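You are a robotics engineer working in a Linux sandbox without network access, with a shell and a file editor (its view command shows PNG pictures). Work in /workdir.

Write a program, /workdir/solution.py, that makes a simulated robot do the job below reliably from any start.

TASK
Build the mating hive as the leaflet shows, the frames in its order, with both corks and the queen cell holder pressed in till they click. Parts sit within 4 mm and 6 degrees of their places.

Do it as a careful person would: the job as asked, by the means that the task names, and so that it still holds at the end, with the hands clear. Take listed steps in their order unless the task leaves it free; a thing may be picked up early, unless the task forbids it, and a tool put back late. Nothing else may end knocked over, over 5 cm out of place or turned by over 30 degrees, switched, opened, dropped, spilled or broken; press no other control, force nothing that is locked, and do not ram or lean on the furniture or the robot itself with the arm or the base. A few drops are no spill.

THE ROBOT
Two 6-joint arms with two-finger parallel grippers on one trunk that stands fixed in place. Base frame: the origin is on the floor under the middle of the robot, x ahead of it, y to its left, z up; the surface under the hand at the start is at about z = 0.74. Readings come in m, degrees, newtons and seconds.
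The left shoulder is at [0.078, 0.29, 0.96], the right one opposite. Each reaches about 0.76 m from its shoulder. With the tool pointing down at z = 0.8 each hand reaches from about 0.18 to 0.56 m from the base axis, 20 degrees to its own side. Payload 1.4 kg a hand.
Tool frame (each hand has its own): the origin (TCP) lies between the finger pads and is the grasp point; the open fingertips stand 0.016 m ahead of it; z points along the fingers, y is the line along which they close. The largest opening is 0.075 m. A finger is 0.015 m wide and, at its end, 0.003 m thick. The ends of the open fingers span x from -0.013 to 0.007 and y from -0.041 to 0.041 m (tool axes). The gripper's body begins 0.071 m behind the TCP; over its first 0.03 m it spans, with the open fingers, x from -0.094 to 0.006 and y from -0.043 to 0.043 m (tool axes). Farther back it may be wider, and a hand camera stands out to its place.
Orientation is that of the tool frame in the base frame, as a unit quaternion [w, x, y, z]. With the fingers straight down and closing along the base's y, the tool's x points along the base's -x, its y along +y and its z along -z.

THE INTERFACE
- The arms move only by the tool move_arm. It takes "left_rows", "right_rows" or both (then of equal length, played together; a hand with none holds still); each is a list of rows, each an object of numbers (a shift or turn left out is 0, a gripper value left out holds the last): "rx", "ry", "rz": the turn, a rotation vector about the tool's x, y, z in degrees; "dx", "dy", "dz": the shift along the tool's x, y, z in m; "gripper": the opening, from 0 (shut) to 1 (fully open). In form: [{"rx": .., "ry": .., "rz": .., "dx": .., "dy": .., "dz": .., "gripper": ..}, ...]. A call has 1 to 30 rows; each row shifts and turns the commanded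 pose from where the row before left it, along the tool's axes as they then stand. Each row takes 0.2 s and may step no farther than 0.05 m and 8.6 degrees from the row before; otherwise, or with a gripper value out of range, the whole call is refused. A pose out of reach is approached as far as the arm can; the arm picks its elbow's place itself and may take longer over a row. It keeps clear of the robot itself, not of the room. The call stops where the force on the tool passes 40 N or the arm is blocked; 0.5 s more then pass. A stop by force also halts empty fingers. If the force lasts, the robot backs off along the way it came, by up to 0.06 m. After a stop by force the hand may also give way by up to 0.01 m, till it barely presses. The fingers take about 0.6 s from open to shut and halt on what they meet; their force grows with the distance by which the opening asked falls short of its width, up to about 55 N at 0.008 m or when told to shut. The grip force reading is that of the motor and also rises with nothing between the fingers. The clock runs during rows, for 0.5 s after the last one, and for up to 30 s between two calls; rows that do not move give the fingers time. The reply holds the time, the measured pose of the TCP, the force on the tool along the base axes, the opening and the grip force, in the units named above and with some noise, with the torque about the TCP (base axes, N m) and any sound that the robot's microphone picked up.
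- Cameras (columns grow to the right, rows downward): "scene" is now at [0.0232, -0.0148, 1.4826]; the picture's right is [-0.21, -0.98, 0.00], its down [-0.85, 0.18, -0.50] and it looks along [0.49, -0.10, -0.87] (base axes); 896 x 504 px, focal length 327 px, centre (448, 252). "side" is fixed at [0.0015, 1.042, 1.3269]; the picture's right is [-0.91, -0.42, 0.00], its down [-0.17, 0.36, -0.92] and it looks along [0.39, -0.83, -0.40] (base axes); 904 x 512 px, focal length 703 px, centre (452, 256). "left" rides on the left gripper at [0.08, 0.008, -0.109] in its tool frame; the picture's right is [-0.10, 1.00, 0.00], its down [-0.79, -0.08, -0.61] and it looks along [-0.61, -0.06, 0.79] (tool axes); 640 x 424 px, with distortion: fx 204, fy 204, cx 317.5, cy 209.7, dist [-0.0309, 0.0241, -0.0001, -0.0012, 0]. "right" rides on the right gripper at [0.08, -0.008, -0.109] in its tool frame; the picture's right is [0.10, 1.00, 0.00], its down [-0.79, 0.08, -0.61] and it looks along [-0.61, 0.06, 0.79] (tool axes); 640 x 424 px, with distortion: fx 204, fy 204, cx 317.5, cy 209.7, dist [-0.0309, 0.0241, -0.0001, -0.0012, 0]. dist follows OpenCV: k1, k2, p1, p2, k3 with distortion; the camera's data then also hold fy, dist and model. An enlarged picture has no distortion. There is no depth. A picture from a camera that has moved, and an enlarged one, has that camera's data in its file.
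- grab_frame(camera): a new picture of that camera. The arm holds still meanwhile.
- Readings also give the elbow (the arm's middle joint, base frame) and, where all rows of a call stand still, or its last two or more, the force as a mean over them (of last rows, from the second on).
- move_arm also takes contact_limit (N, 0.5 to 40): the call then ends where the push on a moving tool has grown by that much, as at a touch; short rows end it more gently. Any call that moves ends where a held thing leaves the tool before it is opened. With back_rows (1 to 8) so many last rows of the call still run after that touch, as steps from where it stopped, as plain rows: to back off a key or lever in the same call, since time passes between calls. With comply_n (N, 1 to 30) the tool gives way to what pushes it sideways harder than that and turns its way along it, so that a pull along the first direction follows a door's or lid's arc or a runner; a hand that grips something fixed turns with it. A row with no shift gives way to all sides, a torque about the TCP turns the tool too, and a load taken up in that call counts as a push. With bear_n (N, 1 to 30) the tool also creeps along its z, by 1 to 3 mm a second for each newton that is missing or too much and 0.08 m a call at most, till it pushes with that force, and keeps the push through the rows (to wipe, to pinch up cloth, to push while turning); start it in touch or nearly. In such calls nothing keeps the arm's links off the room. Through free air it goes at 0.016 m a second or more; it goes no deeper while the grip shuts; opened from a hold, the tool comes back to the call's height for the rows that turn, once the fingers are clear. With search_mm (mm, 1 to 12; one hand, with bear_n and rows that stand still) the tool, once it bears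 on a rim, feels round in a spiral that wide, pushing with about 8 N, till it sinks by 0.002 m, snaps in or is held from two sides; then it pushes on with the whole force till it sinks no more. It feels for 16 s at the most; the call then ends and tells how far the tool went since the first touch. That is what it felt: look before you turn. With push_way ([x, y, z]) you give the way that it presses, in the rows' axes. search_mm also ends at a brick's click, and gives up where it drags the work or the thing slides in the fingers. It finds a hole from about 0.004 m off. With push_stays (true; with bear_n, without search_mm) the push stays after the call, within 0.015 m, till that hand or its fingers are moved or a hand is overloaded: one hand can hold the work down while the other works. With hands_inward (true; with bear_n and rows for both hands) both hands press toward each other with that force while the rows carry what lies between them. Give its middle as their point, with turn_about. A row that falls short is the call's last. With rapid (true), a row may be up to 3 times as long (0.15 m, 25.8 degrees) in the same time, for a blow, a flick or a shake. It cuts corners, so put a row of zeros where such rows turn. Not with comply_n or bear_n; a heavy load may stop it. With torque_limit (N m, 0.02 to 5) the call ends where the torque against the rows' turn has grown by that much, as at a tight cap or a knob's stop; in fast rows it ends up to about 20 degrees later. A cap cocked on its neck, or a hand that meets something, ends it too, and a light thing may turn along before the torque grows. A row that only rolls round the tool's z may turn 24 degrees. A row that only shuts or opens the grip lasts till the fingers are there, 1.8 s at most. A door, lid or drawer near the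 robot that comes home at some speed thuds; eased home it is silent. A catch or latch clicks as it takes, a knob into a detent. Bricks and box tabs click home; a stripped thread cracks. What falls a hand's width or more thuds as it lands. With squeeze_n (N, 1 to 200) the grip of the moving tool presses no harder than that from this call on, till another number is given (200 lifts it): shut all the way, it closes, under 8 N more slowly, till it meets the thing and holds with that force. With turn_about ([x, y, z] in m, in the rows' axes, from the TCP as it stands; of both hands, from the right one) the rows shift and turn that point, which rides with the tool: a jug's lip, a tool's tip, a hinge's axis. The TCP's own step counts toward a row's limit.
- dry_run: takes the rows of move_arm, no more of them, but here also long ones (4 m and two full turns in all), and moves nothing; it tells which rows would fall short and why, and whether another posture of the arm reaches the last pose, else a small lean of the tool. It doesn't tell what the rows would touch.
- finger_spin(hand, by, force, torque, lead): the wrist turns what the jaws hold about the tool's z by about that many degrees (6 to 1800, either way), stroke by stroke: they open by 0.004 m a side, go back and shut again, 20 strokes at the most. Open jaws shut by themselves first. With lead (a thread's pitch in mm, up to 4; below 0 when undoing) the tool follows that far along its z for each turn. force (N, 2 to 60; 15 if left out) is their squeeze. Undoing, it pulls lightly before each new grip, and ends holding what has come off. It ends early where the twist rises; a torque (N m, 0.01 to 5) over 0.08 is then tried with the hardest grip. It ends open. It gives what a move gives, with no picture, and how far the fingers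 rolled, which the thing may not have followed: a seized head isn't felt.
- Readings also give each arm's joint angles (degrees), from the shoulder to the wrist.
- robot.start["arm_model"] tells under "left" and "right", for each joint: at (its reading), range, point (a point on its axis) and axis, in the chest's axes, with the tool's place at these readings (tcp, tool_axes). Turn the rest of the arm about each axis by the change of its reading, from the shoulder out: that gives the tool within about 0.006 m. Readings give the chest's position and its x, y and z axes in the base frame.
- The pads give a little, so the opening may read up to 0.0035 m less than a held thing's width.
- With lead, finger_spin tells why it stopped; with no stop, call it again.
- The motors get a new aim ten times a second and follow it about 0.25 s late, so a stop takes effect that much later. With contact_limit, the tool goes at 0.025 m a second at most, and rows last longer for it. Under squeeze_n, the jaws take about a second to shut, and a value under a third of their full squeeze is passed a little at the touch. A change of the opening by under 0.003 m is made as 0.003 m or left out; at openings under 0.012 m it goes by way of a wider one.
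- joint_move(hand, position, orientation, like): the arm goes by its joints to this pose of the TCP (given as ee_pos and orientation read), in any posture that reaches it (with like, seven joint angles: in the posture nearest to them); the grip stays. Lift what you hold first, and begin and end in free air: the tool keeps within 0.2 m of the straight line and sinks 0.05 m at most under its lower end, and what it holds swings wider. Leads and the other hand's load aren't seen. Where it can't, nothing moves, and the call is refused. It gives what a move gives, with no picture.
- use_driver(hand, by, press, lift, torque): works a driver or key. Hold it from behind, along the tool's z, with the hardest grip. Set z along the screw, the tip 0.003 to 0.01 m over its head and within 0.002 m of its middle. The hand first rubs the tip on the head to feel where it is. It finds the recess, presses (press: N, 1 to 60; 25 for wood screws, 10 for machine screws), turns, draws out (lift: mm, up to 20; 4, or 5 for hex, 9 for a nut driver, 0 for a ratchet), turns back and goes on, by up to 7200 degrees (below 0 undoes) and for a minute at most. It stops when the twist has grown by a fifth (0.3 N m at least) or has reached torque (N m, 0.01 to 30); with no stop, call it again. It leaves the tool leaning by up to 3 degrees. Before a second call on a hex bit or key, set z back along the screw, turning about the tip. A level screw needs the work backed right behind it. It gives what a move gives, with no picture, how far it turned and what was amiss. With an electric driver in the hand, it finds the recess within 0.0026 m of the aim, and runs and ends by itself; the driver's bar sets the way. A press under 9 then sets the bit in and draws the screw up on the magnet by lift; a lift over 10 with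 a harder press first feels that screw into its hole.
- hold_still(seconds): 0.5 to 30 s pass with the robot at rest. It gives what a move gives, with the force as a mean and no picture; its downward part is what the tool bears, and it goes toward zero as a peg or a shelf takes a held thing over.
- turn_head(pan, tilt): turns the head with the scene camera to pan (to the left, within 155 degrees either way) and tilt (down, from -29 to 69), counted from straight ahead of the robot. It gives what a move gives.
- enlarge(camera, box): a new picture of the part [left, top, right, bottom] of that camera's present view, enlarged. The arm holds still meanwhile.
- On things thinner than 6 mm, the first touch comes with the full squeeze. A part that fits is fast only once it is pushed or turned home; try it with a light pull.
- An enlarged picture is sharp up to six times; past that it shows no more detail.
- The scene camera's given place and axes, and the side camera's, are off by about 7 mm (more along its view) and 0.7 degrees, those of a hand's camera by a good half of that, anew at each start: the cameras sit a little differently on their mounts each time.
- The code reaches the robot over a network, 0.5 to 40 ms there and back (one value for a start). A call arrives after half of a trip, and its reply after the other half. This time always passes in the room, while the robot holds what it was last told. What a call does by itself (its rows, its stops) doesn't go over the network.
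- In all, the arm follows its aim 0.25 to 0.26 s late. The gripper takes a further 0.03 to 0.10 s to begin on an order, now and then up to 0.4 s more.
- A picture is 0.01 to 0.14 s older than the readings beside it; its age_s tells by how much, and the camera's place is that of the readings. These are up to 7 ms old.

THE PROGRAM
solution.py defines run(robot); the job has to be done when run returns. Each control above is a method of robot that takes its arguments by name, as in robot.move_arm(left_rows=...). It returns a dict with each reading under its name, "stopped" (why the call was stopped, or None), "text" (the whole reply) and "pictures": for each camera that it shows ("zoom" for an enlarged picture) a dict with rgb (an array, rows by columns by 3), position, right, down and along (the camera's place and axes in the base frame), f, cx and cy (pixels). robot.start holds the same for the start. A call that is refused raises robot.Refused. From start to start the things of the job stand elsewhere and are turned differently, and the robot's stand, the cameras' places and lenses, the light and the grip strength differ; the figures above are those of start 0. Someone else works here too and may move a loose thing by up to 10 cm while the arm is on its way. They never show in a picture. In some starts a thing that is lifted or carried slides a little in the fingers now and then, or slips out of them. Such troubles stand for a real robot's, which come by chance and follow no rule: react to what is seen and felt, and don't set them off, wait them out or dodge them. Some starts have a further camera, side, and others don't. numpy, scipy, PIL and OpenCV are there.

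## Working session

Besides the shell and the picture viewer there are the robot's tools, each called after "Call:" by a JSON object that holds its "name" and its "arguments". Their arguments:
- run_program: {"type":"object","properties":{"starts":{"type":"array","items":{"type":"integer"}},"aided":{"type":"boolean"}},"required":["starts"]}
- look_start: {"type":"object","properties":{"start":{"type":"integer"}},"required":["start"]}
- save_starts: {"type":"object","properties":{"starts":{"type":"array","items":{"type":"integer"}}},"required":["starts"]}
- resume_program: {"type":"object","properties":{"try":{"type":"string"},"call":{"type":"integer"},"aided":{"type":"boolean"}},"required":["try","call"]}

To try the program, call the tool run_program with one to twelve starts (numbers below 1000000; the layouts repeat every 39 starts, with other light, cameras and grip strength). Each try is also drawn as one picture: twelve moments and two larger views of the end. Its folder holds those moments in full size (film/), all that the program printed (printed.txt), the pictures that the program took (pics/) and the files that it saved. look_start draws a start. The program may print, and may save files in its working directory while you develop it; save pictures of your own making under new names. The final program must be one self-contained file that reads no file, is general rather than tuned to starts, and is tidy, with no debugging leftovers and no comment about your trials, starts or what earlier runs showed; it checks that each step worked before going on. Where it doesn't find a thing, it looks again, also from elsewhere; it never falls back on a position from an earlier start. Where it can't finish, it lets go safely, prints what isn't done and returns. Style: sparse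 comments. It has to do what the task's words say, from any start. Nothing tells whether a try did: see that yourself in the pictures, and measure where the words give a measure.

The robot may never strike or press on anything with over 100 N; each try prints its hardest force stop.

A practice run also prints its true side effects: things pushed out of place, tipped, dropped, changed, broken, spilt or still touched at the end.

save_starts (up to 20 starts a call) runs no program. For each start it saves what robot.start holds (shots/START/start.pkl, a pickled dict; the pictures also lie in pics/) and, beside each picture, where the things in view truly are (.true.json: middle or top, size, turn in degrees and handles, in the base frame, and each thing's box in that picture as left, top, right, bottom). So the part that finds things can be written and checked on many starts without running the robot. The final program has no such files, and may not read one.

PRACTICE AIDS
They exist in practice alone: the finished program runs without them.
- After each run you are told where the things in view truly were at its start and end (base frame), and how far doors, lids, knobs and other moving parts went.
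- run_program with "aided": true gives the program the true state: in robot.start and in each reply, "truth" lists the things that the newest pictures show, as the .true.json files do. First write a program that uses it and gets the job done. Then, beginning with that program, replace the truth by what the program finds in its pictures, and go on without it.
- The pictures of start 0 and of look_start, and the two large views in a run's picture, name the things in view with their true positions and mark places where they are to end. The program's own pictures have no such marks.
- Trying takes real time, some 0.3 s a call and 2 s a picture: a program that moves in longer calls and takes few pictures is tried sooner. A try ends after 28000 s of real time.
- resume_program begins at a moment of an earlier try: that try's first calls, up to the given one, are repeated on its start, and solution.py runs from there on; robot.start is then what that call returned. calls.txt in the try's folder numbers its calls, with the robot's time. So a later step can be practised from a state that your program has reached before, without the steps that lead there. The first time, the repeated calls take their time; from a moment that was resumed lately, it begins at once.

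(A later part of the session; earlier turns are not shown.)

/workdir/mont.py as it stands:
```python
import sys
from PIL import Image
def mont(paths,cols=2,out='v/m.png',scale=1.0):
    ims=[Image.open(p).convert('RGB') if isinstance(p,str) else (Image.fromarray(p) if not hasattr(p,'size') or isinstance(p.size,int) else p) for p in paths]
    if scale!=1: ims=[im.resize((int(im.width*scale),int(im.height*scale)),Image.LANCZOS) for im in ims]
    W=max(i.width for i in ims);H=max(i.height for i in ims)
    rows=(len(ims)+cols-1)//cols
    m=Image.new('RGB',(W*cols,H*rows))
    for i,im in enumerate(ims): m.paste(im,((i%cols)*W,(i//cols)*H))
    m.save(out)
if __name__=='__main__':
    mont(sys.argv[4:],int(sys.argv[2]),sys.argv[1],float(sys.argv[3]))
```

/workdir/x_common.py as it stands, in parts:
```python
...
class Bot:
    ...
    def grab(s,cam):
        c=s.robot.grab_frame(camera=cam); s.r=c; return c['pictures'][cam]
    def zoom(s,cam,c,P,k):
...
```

Call:
{"name": "run_program", "arguments": {"starts": [0]}}

```text
start 0: the program crashed; ended at 7 s after 12 calls; force stops 0; side effects: none; picture: runs/003_start0/film.png
truly, at the start (base frame, m): side wall middle [0.623, 0.151, 0.794], turned -88.0 degrees; side wall middle [0.671, 0.153, 0.794], turned -88.0 degrees; entrance wall middle [0.571, 0.088, 0.794], turned -88.0 degrees; entrance slide middle [0.391, -0.379, 0.744], turned -140.0 degrees; vent wall middle [0.567, 0.212, 0.794], turned -88.0 degrees; vent slide middle [0.316, -0.211, 0.744], turned -149.0 degrees; frame feeder middle [0.402, 0.154, 0.792], turned -92.0 degrees; honey frame middle [0.406, 0.262, 0.792], turned -92.0 degrees; dark comb frame middle [0.399, 0.082, 0.792], turned -92.0 degrees; dark comb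 frame middle [0.408, 0.334, 0.792], turned -92.0 degrees; dark comb frame middle [0.403, 0.19, 0.792], turned -92.0 degrees; honey frame middle [0.4, 0.118, 0.792], turned -92.0 degrees; wax sheet frame middle [0.407, 0.298, 0.792], turned -92.0 degrees; dummy board middle [0.404, 0.226, 0.792], turned -92.0 degrees; crown board middle [0.387, -0.598, 0.753], turned 98.0 degrees; hive roof middle [0.572, -0.547, 0.776], turned -90.0 degrees
truly, at the end (base frame, m): side wall middle [0.623, 0.151, 0.794], turned -88.0 degrees; side wall middle [0.671, 0.153, 0.794], turned -88.0 degrees; entrance wall middle [0.571, 0.088, 0.794], turned -88.0 degrees; entrance slide middle [0.391, -0.379, 0.744], turned -140.0 degrees; vent wall middle [0.567, 0.212, 0.794], turned -88.0 degrees; vent slide middle [0.316, -0.211, 0.744], turned -149.0 degrees; frame feeder middle [0.402, 0.154, 0.792], turned -92.0 degrees; honey frame middle [0.406, 0.262, 0.792], turned -92.0 degrees; dark comb frame middle [0.399, 0.082, 0.792], turned -92.0 degrees; dark comb frame middle [0.408, 0.334, 0.792], turned -92.0 degrees; dark comb frame middle [0.403, 0.19, 0.792], turned -92.0 degrees; honey frame middle [0.4, 0.118, 0.792], turned -92.0 degrees; wax sheet frame middle [0.407, 0.298, 0.792], turned -92.0 degrees; dummy board middle [0.404, 0.226, 0.792], turned -92.0 degrees; crown board middle [0.387, -0.598, 0.753], turned 98.0 degrees; hive roof middle [0.572, -0.547, 0.776], turned -90.0 degrees
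left err mm [-0.8 -2.   3.2] deg [0.31 0.15 0.31] F [0.0, 0.2, 0.4] t 2.6
right err mm [ 1.3 -1.8  0.8] deg [-0.3  -0.11 -0.41] F [3.4, -2.6, 2.4] t 5.5
Traceback (most recent call last):
  File "solution.py", line 225, in run
    A=b.T(h)
  File "solution.py", line 167, in T
    def T(s,h): return readT(s.r,h)
                       ~~~~~^^^^^^^
  File "solution.py", line 149, in readT
    q=r[h+'_orientation']
      ~^^^^^^^^^^^^^^^^^^
KeyError: 'right_orientation'
```

```bash
cd /workdir; d=$(ls -d runs/* | tail -1); echo $d; cat $d/printed.txt | cut -c1-150; ls $d/pics/*.png | xargs -n1 basename | tr '\n' ' '
```

```text
runs/003_start0
left err mm [-0.8 -2.   3.2] deg [0.31 0.15 0.31] F [0.0, 0.2, 0.4] t 2.6
right err mm [ 1.3 -1.8  0.8] deg [-0.3  -0.11 -0.41] F [3.4, -2.6, 2.4] t 5.5
Traceback (most recent call last):
  File "solution.py", line 225, in run
    A=b.T(h)
  File "solution.py", line 167, in T
    def T(s,h): return readT(s.r,h)
                       ~~~~~^^^^^^^
  File "solution.py", line 149, in readT
    q=r[h+'_orientation']
      ~^^^^^^^^^^^^^^^^^^
KeyError: 'right_orientation'
000_left.png 000_right.png 000_scene.png 000_side.png 005_scene.png 006_side.png 007_zoom.png 008_zoom.png 009_zoom.png 010_zoom.png 011_zoom.png 012_zoom.png 013_zoom.png 
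```

```bash
cd /workdir; sed -i "s/c=s.robot.grab_frame(camera=cam); s.r=c; return/c=s.robot.grab_frame(camera=cam); return/" x_common.py; cat src/a_kin.py x_common.py x1.py > solution.py
```

```text
(no output)
```

Call:
{"name": "run_program", "arguments": {"starts": [0], "aided": true}}

```text
start 0: the program ran to its end; ended at 107 s after 147 calls; force stops 0; side effects: none; picture: runs/004_start0/film.png
truly, at the start (base frame, m): side wall middle [0.623, 0.151, 0.794], turned -88.0 degrees; side wall middle [0.671, 0.153, 0.794], turned -88.0 degrees; entrance wall middle [0.571, 0.088, 0.794], turned -88.0 degrees; entrance slide middle [0.391, -0.379, 0.744], turned -140.0 degrees; vent wall middle [0.567, 0.212, 0.794], turned -88.0 degrees; vent slide middle [0.316, -0.211, 0.744], turned -149.0 degrees; frame feeder middle [0.402, 0.154, 0.792], turned -92.0 degrees; honey frame middle [0.406, 0.262, 0.792], turned -92.0 degrees; dark comb frame middle [0.399, 0.082, 0.792], turned -92.0 degrees; dark comb frame middle [0.408, 0.334, 0.792], turned -92.0 degrees; dark comb frame middle [0.403, 0.19, 0.792], turned -92.0 degrees; honey frame middle [0.4, 0.118, 0.792], turned -92.0 degrees; wax sheet frame middle [0.407, 0.298, 0.792], turned -92.0 degrees; dummy board middle [0.404, 0.226, 0.792], turned -92.0 degrees; crown board middle [0.387, -0.598, 0.753], turned 98.0 degrees; hive roof middle [0.572, -0.547, 0.776], turned -90.0 degrees
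truly, at the end (base frame, m): side wall middle [0.623, 0.151, 0.794], turned -88.0 degrees; side wall middle [0.671, 0.153, 0.794], turned -88.0 degrees; entrance wall middle [0.571, 0.088, 0.794], turned -88.0 degrees; entrance slide middle [0.391, -0.379, 0.744], turned -140.0 degrees; vent wall middle [0.567, 0.212, 0.794], turned -88.0 degrees; vent slide middle [0.316, -0.211, 0.744], turned -149.0 degrees; frame feeder middle [0.402, 0.154, 0.792], turned -92.0 degrees; honey frame middle [0.406, 0.262, 0.792], turned -92.0 degrees; dark comb frame middle [0.399, 0.082, 0.792], turned -92.0 degrees; dark comb frame middle [0.408, 0.334, 0.792], turned -92.0 degrees; dark comb frame middle [0.403, 0.19, 0.792], turned -92.0 degrees; honey frame middle [0.4, 0.118, 0.792], turned -92.0 degrees; wax sheet frame middle [0.407, 0.298, 0.792], turned -92.0 degrees; dummy board middle [0.404, 0.226, 0.792], turned -92.0 degrees; crown board middle [0.387, -0.598, 0.753], turned 98.0 degrees; hive roof middle [0.572, -0.547, 0.776], turned -90.0 degrees
0.003, 0.003, 1.0, -0.007] [2.6, -1.3, 0.9]
dx -0.001 [0.3428, 0.2, 0.9555] [-0.003, 0.002, 1.0, -0.007] [-0.5, -0.5, -0.3]
dx -0.001 [0.3439, 0.2002, 0.9559] [-0.003, 0.002, 1.0, -0.007] [-2.4, 0.9, -0.4]
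dx -0.001 [0.3452, 0.1999, 0.9559] [-0.002, 0.001, 1.0, -0.008] [-4.6, 1.1, -1.2]
dx -0.001 [0.3465, 0.1997, 0.9562] [-0.001, 0.001, 1.0, -0.008] [-3.9, 0.4, -2.0]
dx -0.001 [0.3477, 0.1993, 0.9563] [0.0, 0.001, 1.0, -0.008] [-3.7, 0.5, -2.3]
dx -0.001 [0.3494, 0.1997, 0.9569] [0.0, 0.0, 1.0, -0.008] [-2.7, 1.0, -0.9]
dy 0.001 [0.35, 0.2006, 0.9572] [0.001, -0.002, 1.0, -0.008] [-1.0, -1.5, 0.9]
dy 0.001 [0.35, 0.2006, 0.9572] [0.001, -0.002, 1.0, -0.008] [-0.1, -1.1, -0.5]
dy 0.001 [0.3499, 0.2014, 0.9564] [-0.001, -0.003, 1.0, -0.008] [-0.6, -0.5, 0.4]
dy 0.001 [0.3505, 0.2029, 0.9562] [-0.001, -0.002, 1.0, -0.008] [0.9, -0.8, 1.5]
dy 0.001 [0.3503, 0.2041, 0.9562] [-0.001, -0.002, 1.0, -0.008] [2.5, -0.9, 0.2]
dy 0.001 [0.35, 0.2056, 0.9559] [-0.002, -0.002, 1.0, -0.008] [3.0, -1.3, 0.6]
dy -0.001 [0.3498, 0.2044, 0.9559] [-0.002, 0.0, 1.0, -0.007] [0.1, -0.2, 0.0]
dy -0.001 [0.3504, 0.2036, 0.9559] [-0.001, 0.001, 1.0, -0.008] [-3.5, 2.6, -1.6]
dy -0.001 [0.3504, 0.2032, 0.9561] [-0.001, 0.002, 1.0, -0.008] [-1.5, 0.8, -1.3]
dy -0.001 [0.3505, 0.2025, 0.9564] [0.0, 0.003, 1.0, -0.008] [-2.1, 1.5, -1.0]
dy -0.001 [0.3506, 0.202, 0.9567] [0.0, 0.003, 1.0, -0.008] [-2.9, 1.2, -1.4]
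dy -0.001 [0.3503, 0.2007, 0.9564] [-0.001, 0.003, 1.0, -0.008] [-1.6, 1.8, -1.2]
dz 0.001 [0.3495, 0.2002, 0.9554] [-0.002, 0.003, 1.0, -0.008] [2.2, 0.7, 0.7]
dz 0.001 [0.3488, 0.2002, 0.9541] [-0.003, 0.003, 1.0, -0.007] [1.3, 0.0, 1.4]
dz 0.001 [0.349, 0.2, 0.9539] [-0.003, 0.003, 1.0, -0.007] [-0.6, 0.9, 0.2]
dz 0.001 [0.3495, 0.1997, 0.9531] [-0.002, 0.003, 1.0, -0.008] [0.0, 1.1, 0.6]
dz 0.001 [0.3495, 0.1997, 0.9531] [-0.002, 0.003, 1.0, -0.007] [-0.3, -0.1, 1.0]
dz 0.001 [0.3487, 0.2001, 0.9515] [-0.004, 0.003, 1.0, -0.007] [1.1, -0.7, 0.9]
dz -0.001 [0.3487, 0.1998, 0.9515] [-0.004, 0.003, 1.0, -0.007] [-0.4, 1.0, 0.3]
dz -0.001 [0.3492, 0.1998, 0.9522] [-0.003, 0.003, 1.0, -0.007] [-1.8, 1.0, -1.1]
dz -0.001 [0.3504, 0.199, 0.9542] [0.0, 0.002, 1.0, -0.008] [-2.6, 1.0, -1.4]
dz -0.001 [0.3504, 0.1993, 0.9542] [0.0, 0.002, 1.0, -0.008] [0.7, -0.3, 0.3]
dz -0.001 [0.35, 0.1998, 0.9545] [-0.001, 0.002, 1.0, -0.008] [-0.9, 1.5, -2.0]
dz -0.001 [0.3503, 0.1992, 0.9561] [0.0, 0.002, 1.0, -0.008] [-2.9, 0.6, -1.4]
0.5 0.038 0.0 105.4
0.2 0.0149 0.0 106.3
0 0.0 42.8 107.2
```

```bash
cd /workdir; d=$(ls -d runs/* | tail -1); echo $d; cat $d/printed.txt | cut -c1-150; ls $d/pics/*.png | xargs -n1 basename | tr '\n' ' '
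```

```text
runs/004_start0
left err mm [-0.8 -2.   3.2] deg [0.31 0.15 0.31] F [0.0, 0.2, 0.4] t 2.6
right err mm [ 0.7 -1.9  0.8] deg [-0.2  -0.16 -0.05] F [2.7, -2.9, 2.3] t 5.6
right err mm [1.1 0.6 2. ] deg [0.34 0.13 0.03] F [-6.8, 0.0, -1.3] t 9.5
right err mm [-0.6 -1.4 -3.9] deg [-0.26  0.27 -0.75] F [2.3, -0.2, -0.8] t 10.7
right err mm [0.5 3.3 0.2] deg [0.09 0.09 1.23] F [2.3, 0.3, 1.3] t 13.0
right err mm [-0.6  0.   3.6] deg [ 0.21 -0.22 -0.02] F [0.3, 2.0, 1.3] t 13.7
right err mm [ 0.9  0.1 -4.8] deg [-0.08  0.04 -0.12] F [-1.5, 0.2, -1.6] t 14.4
right err mm [-0.3 -4.2  0.7] deg [-0.48 -0.34 -0.71] F [-2.5, -2.7, -1.2] t 18.1
right err mm [1.4 0.1 1.3] deg [-0.01  0.18  0.02] F [0.1, -0.9, 2.2] t 18.8
right err mm [-0.8  0.7 -2.5] deg [0. 0. 0.] F [0.8, 0.2, -2.4] t 19.6
right err mm [ 3.4  3.4 -0.1] deg [ 0.34 -0.34  0.69] F [4.0, 0.9, 0.5] t 22.1
right err mm [-3.3 -0.5  2.8] deg [0.23 0.23 0.11] F [1.3, -0.5, 2.0] t 23.2
right err mm [ 0.8 -0.2 -2.9] deg [-0.12  0.11 -0.23] F [0.5, 0.5, -2.2] t 24.3
right err mm [-1.2 -0.4  1.3] deg [-0.25  0.38 -0.51] F [0.9, 2.0, 1.4] t 26.2
right err mm [-0.1 -0.6 11.3] deg [ 0.18 -0.15 -0.29] F [-0.7, 1.9, 2.1] t 27.3
right err mm [-2.1  1.1  0.1] deg [-0.01 -0.2   0.5 ] F [0.3, 0.1, -2.8] t 28.2
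right err mm [2.2 1.7 2.8] deg [ 0.11 -0.34  0.34] F [-5.5, 0.4, -1.6] t 30.1
right err mm [-2.1 -1.1 -0.3] deg [ 0.    0.11 -0.23] F [-1.0, 0.5, 2.3] t 31.5
right err mm [ 1.1 -0.6 -2.6] deg [ 0.    0.34 -0.11] F [-2.1, 1.0, -1.5] t 32.6
right err mm [ 1.4 -1.6  1.7] deg [-0.04  0.08  0.44] F [2.1, -0.5, 0.4] t 35.2
right err mm [2.4 0.2 0.6] deg [ 0.01 -0.32 -0.14] F [-0.4, -0.5, 1.7] t 36.3
right err mm [-0.3  0.6 -2.1] deg [0. 0. 0.] F [1.2, -1.5, -2.9] t 37.4
right err mm [-0.3  1.8 -0.2] deg [-0.06 -0.59 -0.84] F [-3.1, -3.7, -0.6] t 40.9
right err mm [-1.6 -2.4  3.2] deg [-0.01  0.32  0.16] F [0.0, 0.7, 1.7] t 42.0
right err mm [ 0.5 -0.8 -5.3] deg [-0.28  0.23  0.11] F [-0.3, -0.7, -2.8] t 43.2
right err mm [-1.1  3.2  2.3] deg [0.03 0.44 1.06] F [4.0, 1.0, 0.4] t 45.1
right err mm [-0.6 -2.1  2.9] deg [ 0.22 -0.35 -0.31] F [-0.4, -0.3, 1.5] t 46.0
right err mm [ 1.7  1.1 -3.5] deg [-0.12  0.1  -0.01] F [0.1, -0.7, -1.9] t 46.9
right err mm [ 2.  -3.4  0.1] deg [-0.22 -0.34 -0.71] F [-4.2, 3.6, -1.1] t 49.6
right err mm [-2.8  0.6  1.4] deg [ 0.09  0.31 -0.23] F [2.0, -1.1, 1.5] t 50.3
right err mm [ 0.6  2.7 -6. ] deg [0.22 0.09 0.37] F [-0.6, -0.2, -1.9] t 51.0
right err mm [-7.3  1.3  3.8] deg [0.21 0.46 0.44] F [3.9, -1.3, -0.5] t 52.8
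right err mm [ 3.1 -0.4  3.7] deg [-0.32 -0.45  0.19] F [-2.0, -0.4, 1.5] t 53.5
right err mm [-2.   2.6 -5.3] deg [-0.06  0.15 -0.82] F [0.3, -1.4, -0.8] t 55.8
left err mm [-2.3  2.2 -1.3] deg [-0.16 -0.16 -0.49] F [0.6, 0.1, 1.0] t 59.7
left err mm [ 1.4 -1.3  0.3] deg [-0.27 -0.15 -0.52] F [-5.6, 3.7, -1.4] t 60.4
left err mm [ 0.6 -0.5 -0.6] deg [-0.01 -0.11  0.  ] F [-3.8, 1.9, -1.5] t 61.1
left err mm [-2.7  0.  -0. ] deg [0.43 0.4  0.8 ] F [6.0, -1.9, 0.7] t 62.2
left err mm [0.1 0.3 0.3] deg [-0.11 -0.16  0.34] F [0.0, 0.5, 0.5] t 63.0
left err mm [ 0.6  0.6 -1.7] deg [-0.02 -0.22  0.  ] F [1.5, -1.3, -2.8] t 63.7
left err mm [-4.8  0.4 -1.4] deg [ 0.39  1.47 -0.74] F [6.1, -1.8, 1.7] t 65.0
left err mm [ 5.9  0.2 -2.4] deg [-0.23 -1.15  0.11] F [-0.5, 0.3, -0.7] t 66.5
left err mm [0.4 1.  4.2] deg [ 0.23 -0.23 -0.23] F [4.7, -1.5, 0.7] t 67.2
left err mm [ 1.2 -0.4 -2.7] deg [-0.12 -0.11  0.11] F [-2.4, 0.5, -1.9] t 68.0
left err mm [-2.3 -3.2  0.6] deg [-0.57  0.36 -0.05] F [3.9, -2.3, 1.0] t 68.9
left err mm [-1.4 -0.4  2. ] deg [0.1  0.02 0.12] F [-0.2, -1.1, 1.6] t 69.6
left err mm [-0.7 -1.4 -4.3] deg [ 0.01  0.   -0.11] F [0.8, 0.7, -2.0] t 70.3
left err mm [-0.5  2.7  4.7] deg [ 0.39 -0.27  0.65] F [0.7, 1.5, 0.2] t 73.2
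left err mm [-0.1 -1.9 -5.6] deg [ 0.2  -0.21 -0.19] F [-0.2, 0.8, -1.6] t 74.2
left err mm [-1.7 -1.1  4.2] deg [-0.8   0.46 -0.34] F [3.6, -1.2, 1.1] t 77.0
zero [0.3482, 0.1988, 0.9542] [2.9, -1.2, 0.6]
zero [0.3481, 0.1989, 0.9542] [2.7, -0.8, 0.9]
zero [0.3481, 0.1989, 0.9542] [1.8, -0.6, 0.5]
dx 0.001 [0.3482, 0.1987, 0.9551] [-0.003, 0.003, 1.0, -0.007] [1.7, -0.4, 1.5]
dx 0.001 [0.3474, 0.199, 0.9557] [-0.002, 0.003, 1.0, -0.008] [2.1, -0.5, 0.6]
dx 0.001 [0.3463, 0.1985, 0.9553] [-0.003, 0.003, 1.0, -0.007] [2.5, -0.5, 0.3]
dx 0.001 [0.3442, 0.1993, 0.955] [-0.004, 0.003, 1.0, -0.007] [2.7, -1.8, 1.4]
dx 0.001 [0.344, 0.1996, 0.9552] [-0.004, 0.003, 1.0, -0.007] [5.1, -1.3, 1.5]
dx 0.001 [0.3426, 0.1997, 0.9556] [-0.003, 0.003, 1.0, -0.007] [2.6, -1.3, 0.9]
dx -0.001 [0.3428, 0.2, 0.9555] [-0.003, 0.002, 1.0, -0.007] [-0.5, -0.5, -0.3]
dx -0.001 [0.3439, 0.2002, 0.9559] [-0.003, 0.002, 1.0, -0.007] [-2.4, 0.9, -0.4]
dx -0.001 [0.3452, 0.1999, 0.9559] [-0.002, 0.001, 1.0, -0.008] [-4.6, 1.1, -1.2]
dx -0.001 [0.3465, 0.1997, 0.9562] [-0.001, 0.001, 1.0, -0.008] [-3.9, 0.4, -2.0]
dx -0.001 [0.3477, 0.1993, 0.9563] [0.0, 0.001, 1.0, -0.008] [-3.7, 0.5, -2.3]
dx -0.001 [0.3494, 0.1997, 0.9569] [0.0, 0.0, 1.0, -0.008] [-2.7, 1.0, -0.9]
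dy 0.001 [0.35, 0.2006, 0.9572] [0.001, -0.002, 1.0, -0.008] [-1.0, -1.5, 0.9]
dy 0.001 [0.35, 0.2006, 0.9572] [0.001, -0.002, 1.0, -0.008] [-0.1, -1.1, -0.5]
dy 0.001 [0.3499, 0.2014, 0.9564] [-0.001, -0.003, 1.0, -0.008] [-0.6, -0.5, 0.4]
dy 0.001 [0.3505, 0.2029, 0.9562] [-0.001, -0.002, 1.0, -0.008] [0.9, -0.8, 1.5]
dy 0.001 [0.3503, 0.2041, 0.9562] [-0.001, -0.002, 1.0, -0.008] [2.5, -0.9, 0.2]
dy 0.001 [0.35, 0.2056, 0.9559] [-0.002, -0.002, 1.0, -0.008] [3.0, -1.3, 0.6]
dy -0.001 [0.3498, 0.2044, 0.9559] [-0.002, 0.0, 1.0, -0.007] [0.1, -0.2, 0.0]
dy -0.001 [0.3504, 0.2036, 0.9559] [-0.001, 0.001, 1.0, -0.008] [-3.5, 2.6, -1.6]
dy -0.001 [0.3504, 0.2032, 0.9561] [-0.001, 0.002, 1.0, -0.008] [-1.5, 0.8, -1.3]
dy -0.001 [0.3505, 0.2025, 0.9564] [0.0, 0.003, 1.0, -0.008] [-2.1, 1.5, -1.0]
dy -0.001 [0.3506, 0.202, 0.9567] [0.0, 0.003, 1.0, -0.008] [-2.9, 1.2, -1.4]
dy -0.001 [0.3503, 0.2007, 0.9564] [-0.001, 0.003, 1.0, -0.008] [-1.6, 1.8, -1.2]
dz 0.001 [0.3495, 0.2002, 0.9554] [-0.002, 0.003, 1.0, -0.008] [2.2, 0.7, 0.7]
dz 0.001 [0.3488, 0.2002, 0.9541] [-0.003, 0.003, 1.0, -0.007] [1.3, 0.0, 1.4]
dz 0.001 [0.349, 0.2, 0.9539] [-0.003, 0.003, 1.0, -0.007] [-0.6, 0.9, 0.2]
dz 0.001 [0.3495, 0.1997, 0.9531] [-0.002, 0.003, 1.0, -0.008] [0.0, 1.1, 0.6]
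dz 0.001 [0.3495, 0.1997, 0.9531] [-0.002, 0.003, 1.0, -0.007] [-0.3, -0.1, 1.0]
dz 0.001 [0.3487, 0.2001, 0.9515] [-0.004, 0.003, 1.0, -0.007] [1.1, -0.7, 0.9]
dz -0.001 [0.3487, 0.1998, 0.9515] [-0.004, 0.003, 1.0, -0.007] [-0.4, 1.0, 0.3]
dz -0.001 [0.3492, 0.1998, 0.9522] [-0.003, 0.003, 1.0, -0.007] [-1.8, 1.0, -1.1]
dz -0.001 [0.3504, 0.199, 0.9542] [0.0, 0.002, 1.0, -0.008] [-2.6, 1.0, -1.4]
dz -0.001 [0.3504, 0.1993, 0.9542] [0.0, 0.002, 1.0, -0.008] [0.7, -0.3, 0.3]
dz -0.001 [0.35, 0.1998, 0.9545] [-0.001, 0.002, 1.0, -0.008] [-0.9, 1.5, -2.0]
dz -0.001 [0.3503, 0.1992, 0.9561] [0.0, 0.002, 1.0, -0.008] [-2.9, 0.6, -1.4]
0.5 0.038 0.0 105.4
0.2 0.0149 0.0 106.3
0 0.0 42.8 107.2
000_left.png 000_right.png 000_scene.png 000_side.png 005_scene.png 006_side.png 007_zoom.png 008_zoom.png 009_zoom.png 010_zoom.png 011_zoom.png 012_zoom.png 013_zoom.png 015_right.png 016_zoom.png 017_zoom.png 019_right.png 020_zoom.png 024_right.png 025_zoom.png 030_right.png 031_zoom.png 032_zoom.png 037_right.png 038_zoom.png 042_right.png 043_zoom.png 048_right.png 049_zoom.png 054_right.png 055_zoom.png 060_right.png 061_zoom.png 066_right.png 067_zoom.png 071_right.png 072_zoom.png 073_zoom.png 078_right.png 079_zoom.png 084_left.png 085_zoom.png 086_zoom.png 090_left.png 091_zoom.png 092_zoom.png 096_left.png 097_zoom.png 098_zoom.png 101_left.png 102_zoom.png 106_left.png 107_zoom.png 111_left.png 112_zoom.png 161_left.png 163_left.png 165_left.png 
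```

```bash
cd /workdir; P=runs/004_start0/pics; python3 mont.py v/m.png 3 1 $P/015_right.png $P/016_zoom.png $P/017_zoom.png $P/020_zoom.png $P/025_zoom.png $P/031_zoom.png $P/038_zoom.png $P/043_zoom.png $P/049_zoom.png $P/055_zoom.png $P/061_zoom.png $P/067_zoom.png; python3 -c "
from PIL import Image
print(Image.open('$P/016_zoom.png').size)"; cat $P/016_zoom.json
```

```text
(640, 422)
{"position": [0.3786, -0.2846, 1.0173], "right": [-0.0986, 0.9951, -0.01], "down": [0.6707, 0.0739, 0.7381], "along": [0.7352, 0.0661, -0.6746], "f": 604.1, "cx": 341.7, "cy": 489.4, "age_s": 0.043}
```

View /workdir/v/m.png

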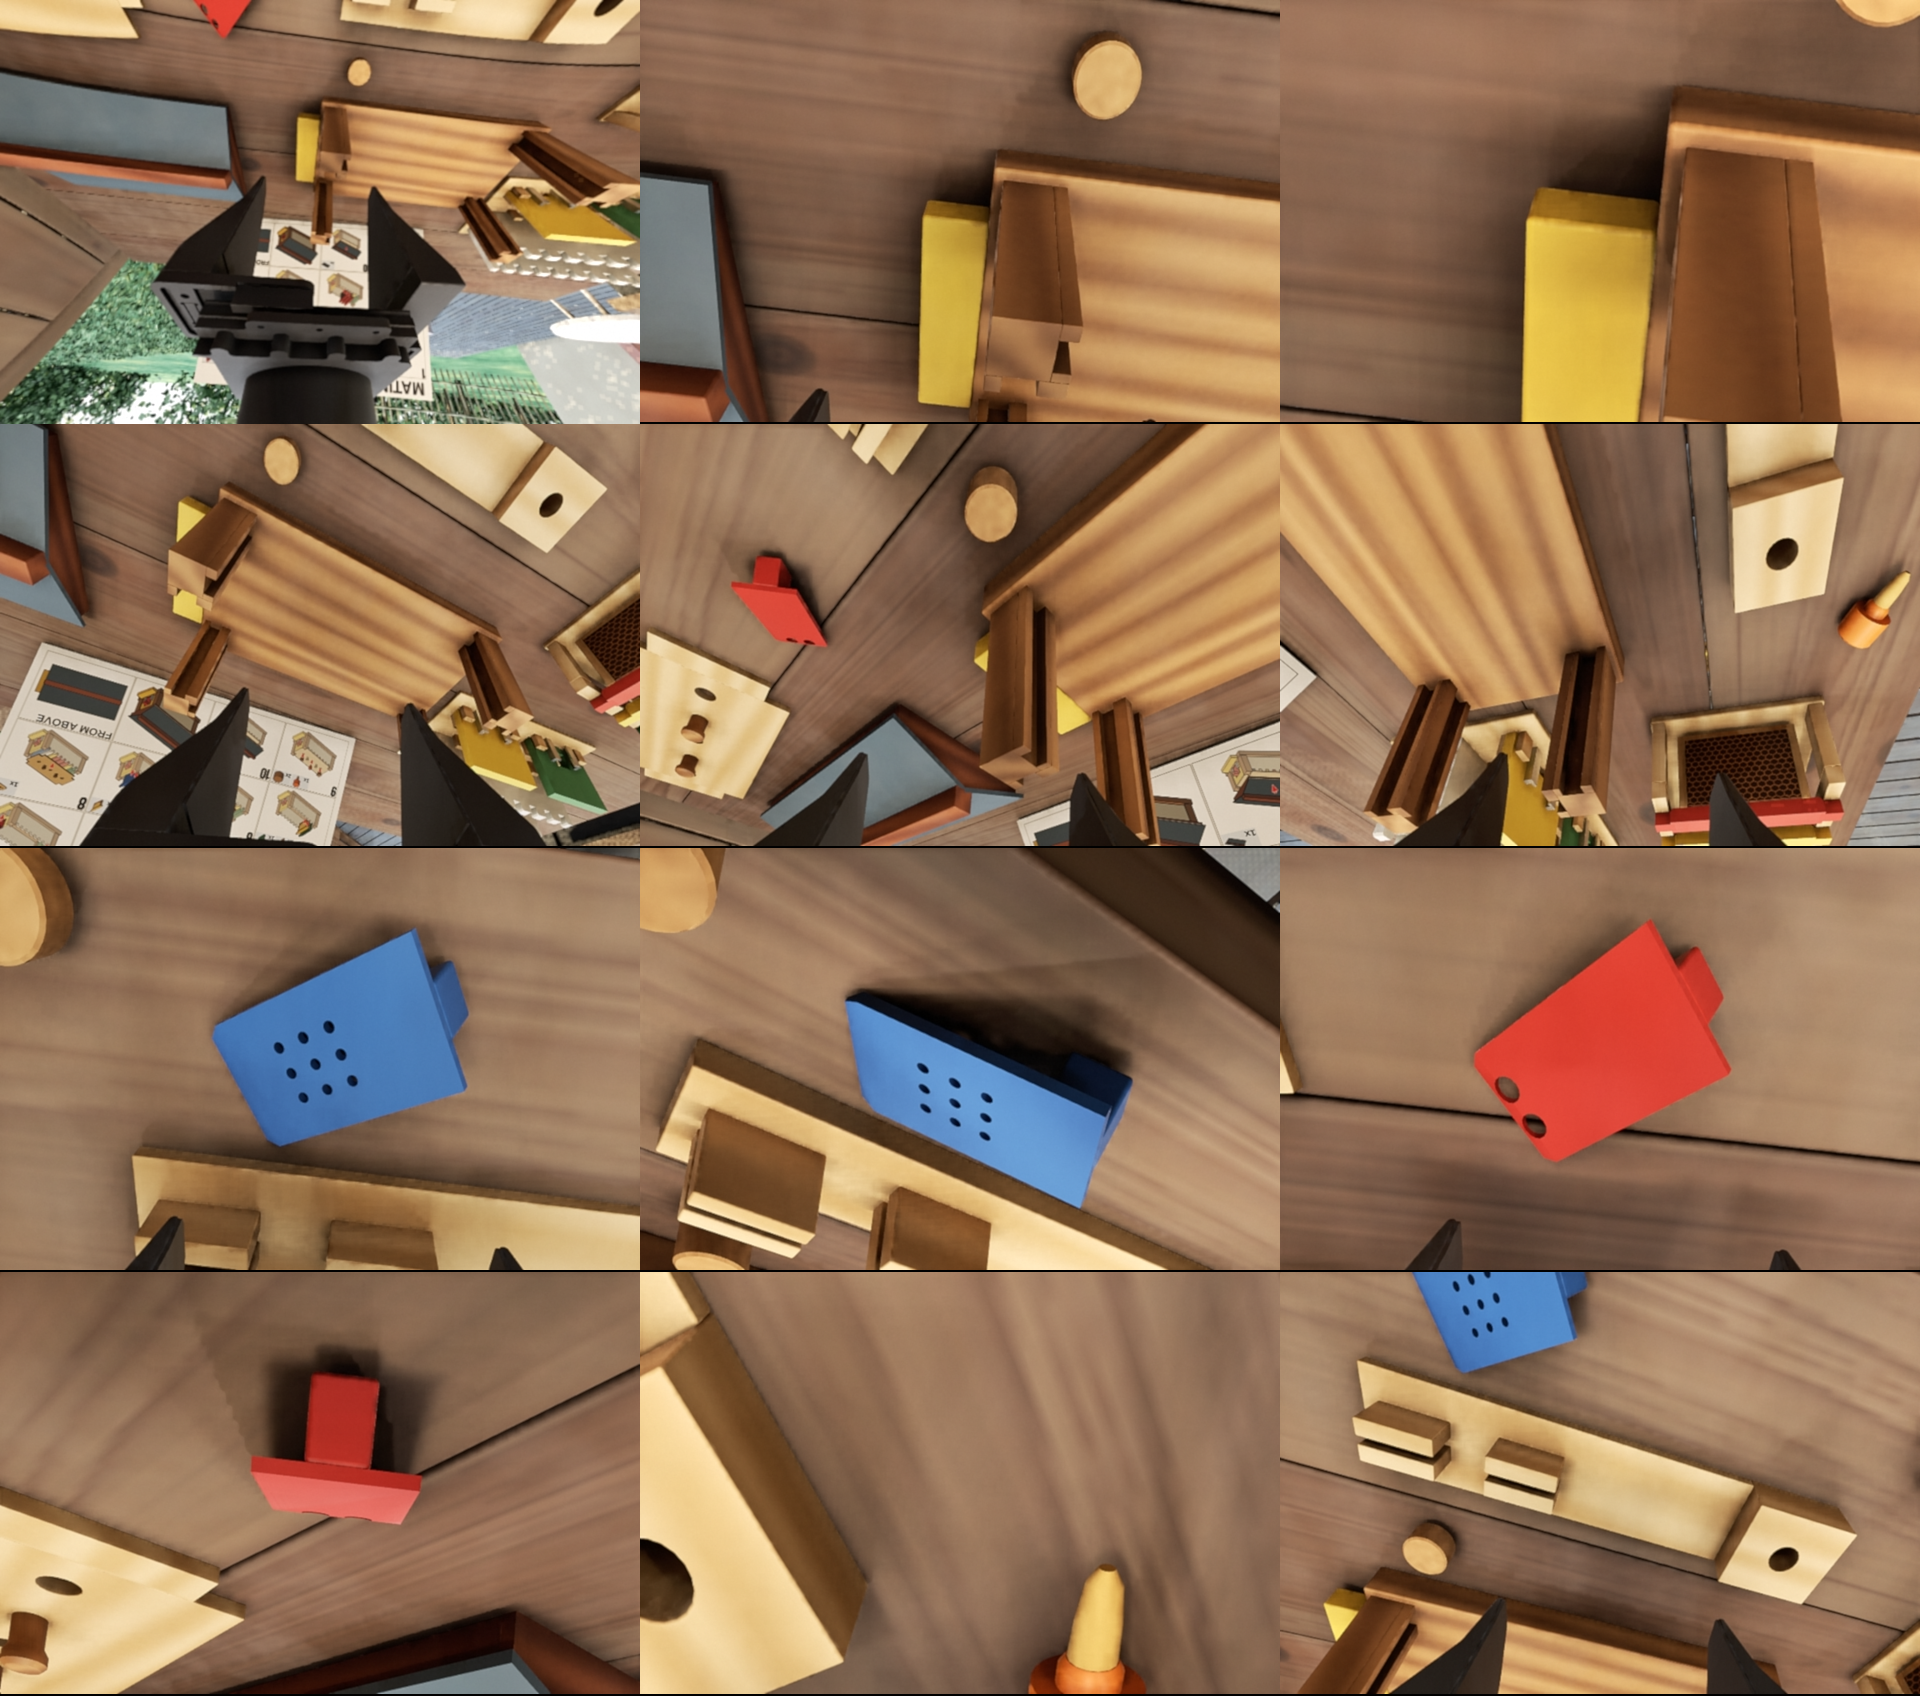

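```bash
cd /workdir; P=runs/004_start0/pics; python3 mont.py v/m.png 3 1 $P/072_zoom.png $P/073_zoom.png $P/079_zoom.png $P/085_zoom.png $P/086_zoom.png $P/091_zoom.png $P/092_zoom.png $P/097_zoom.png $P/098_zoom.png $P/102_zoom.png $P/107_zoom.png $P/112_zoom.png;  python3 mont.py v/m2.png 2 1 $P/0{07,08,09,11}_zoom.png
```

```text
(no output)
```

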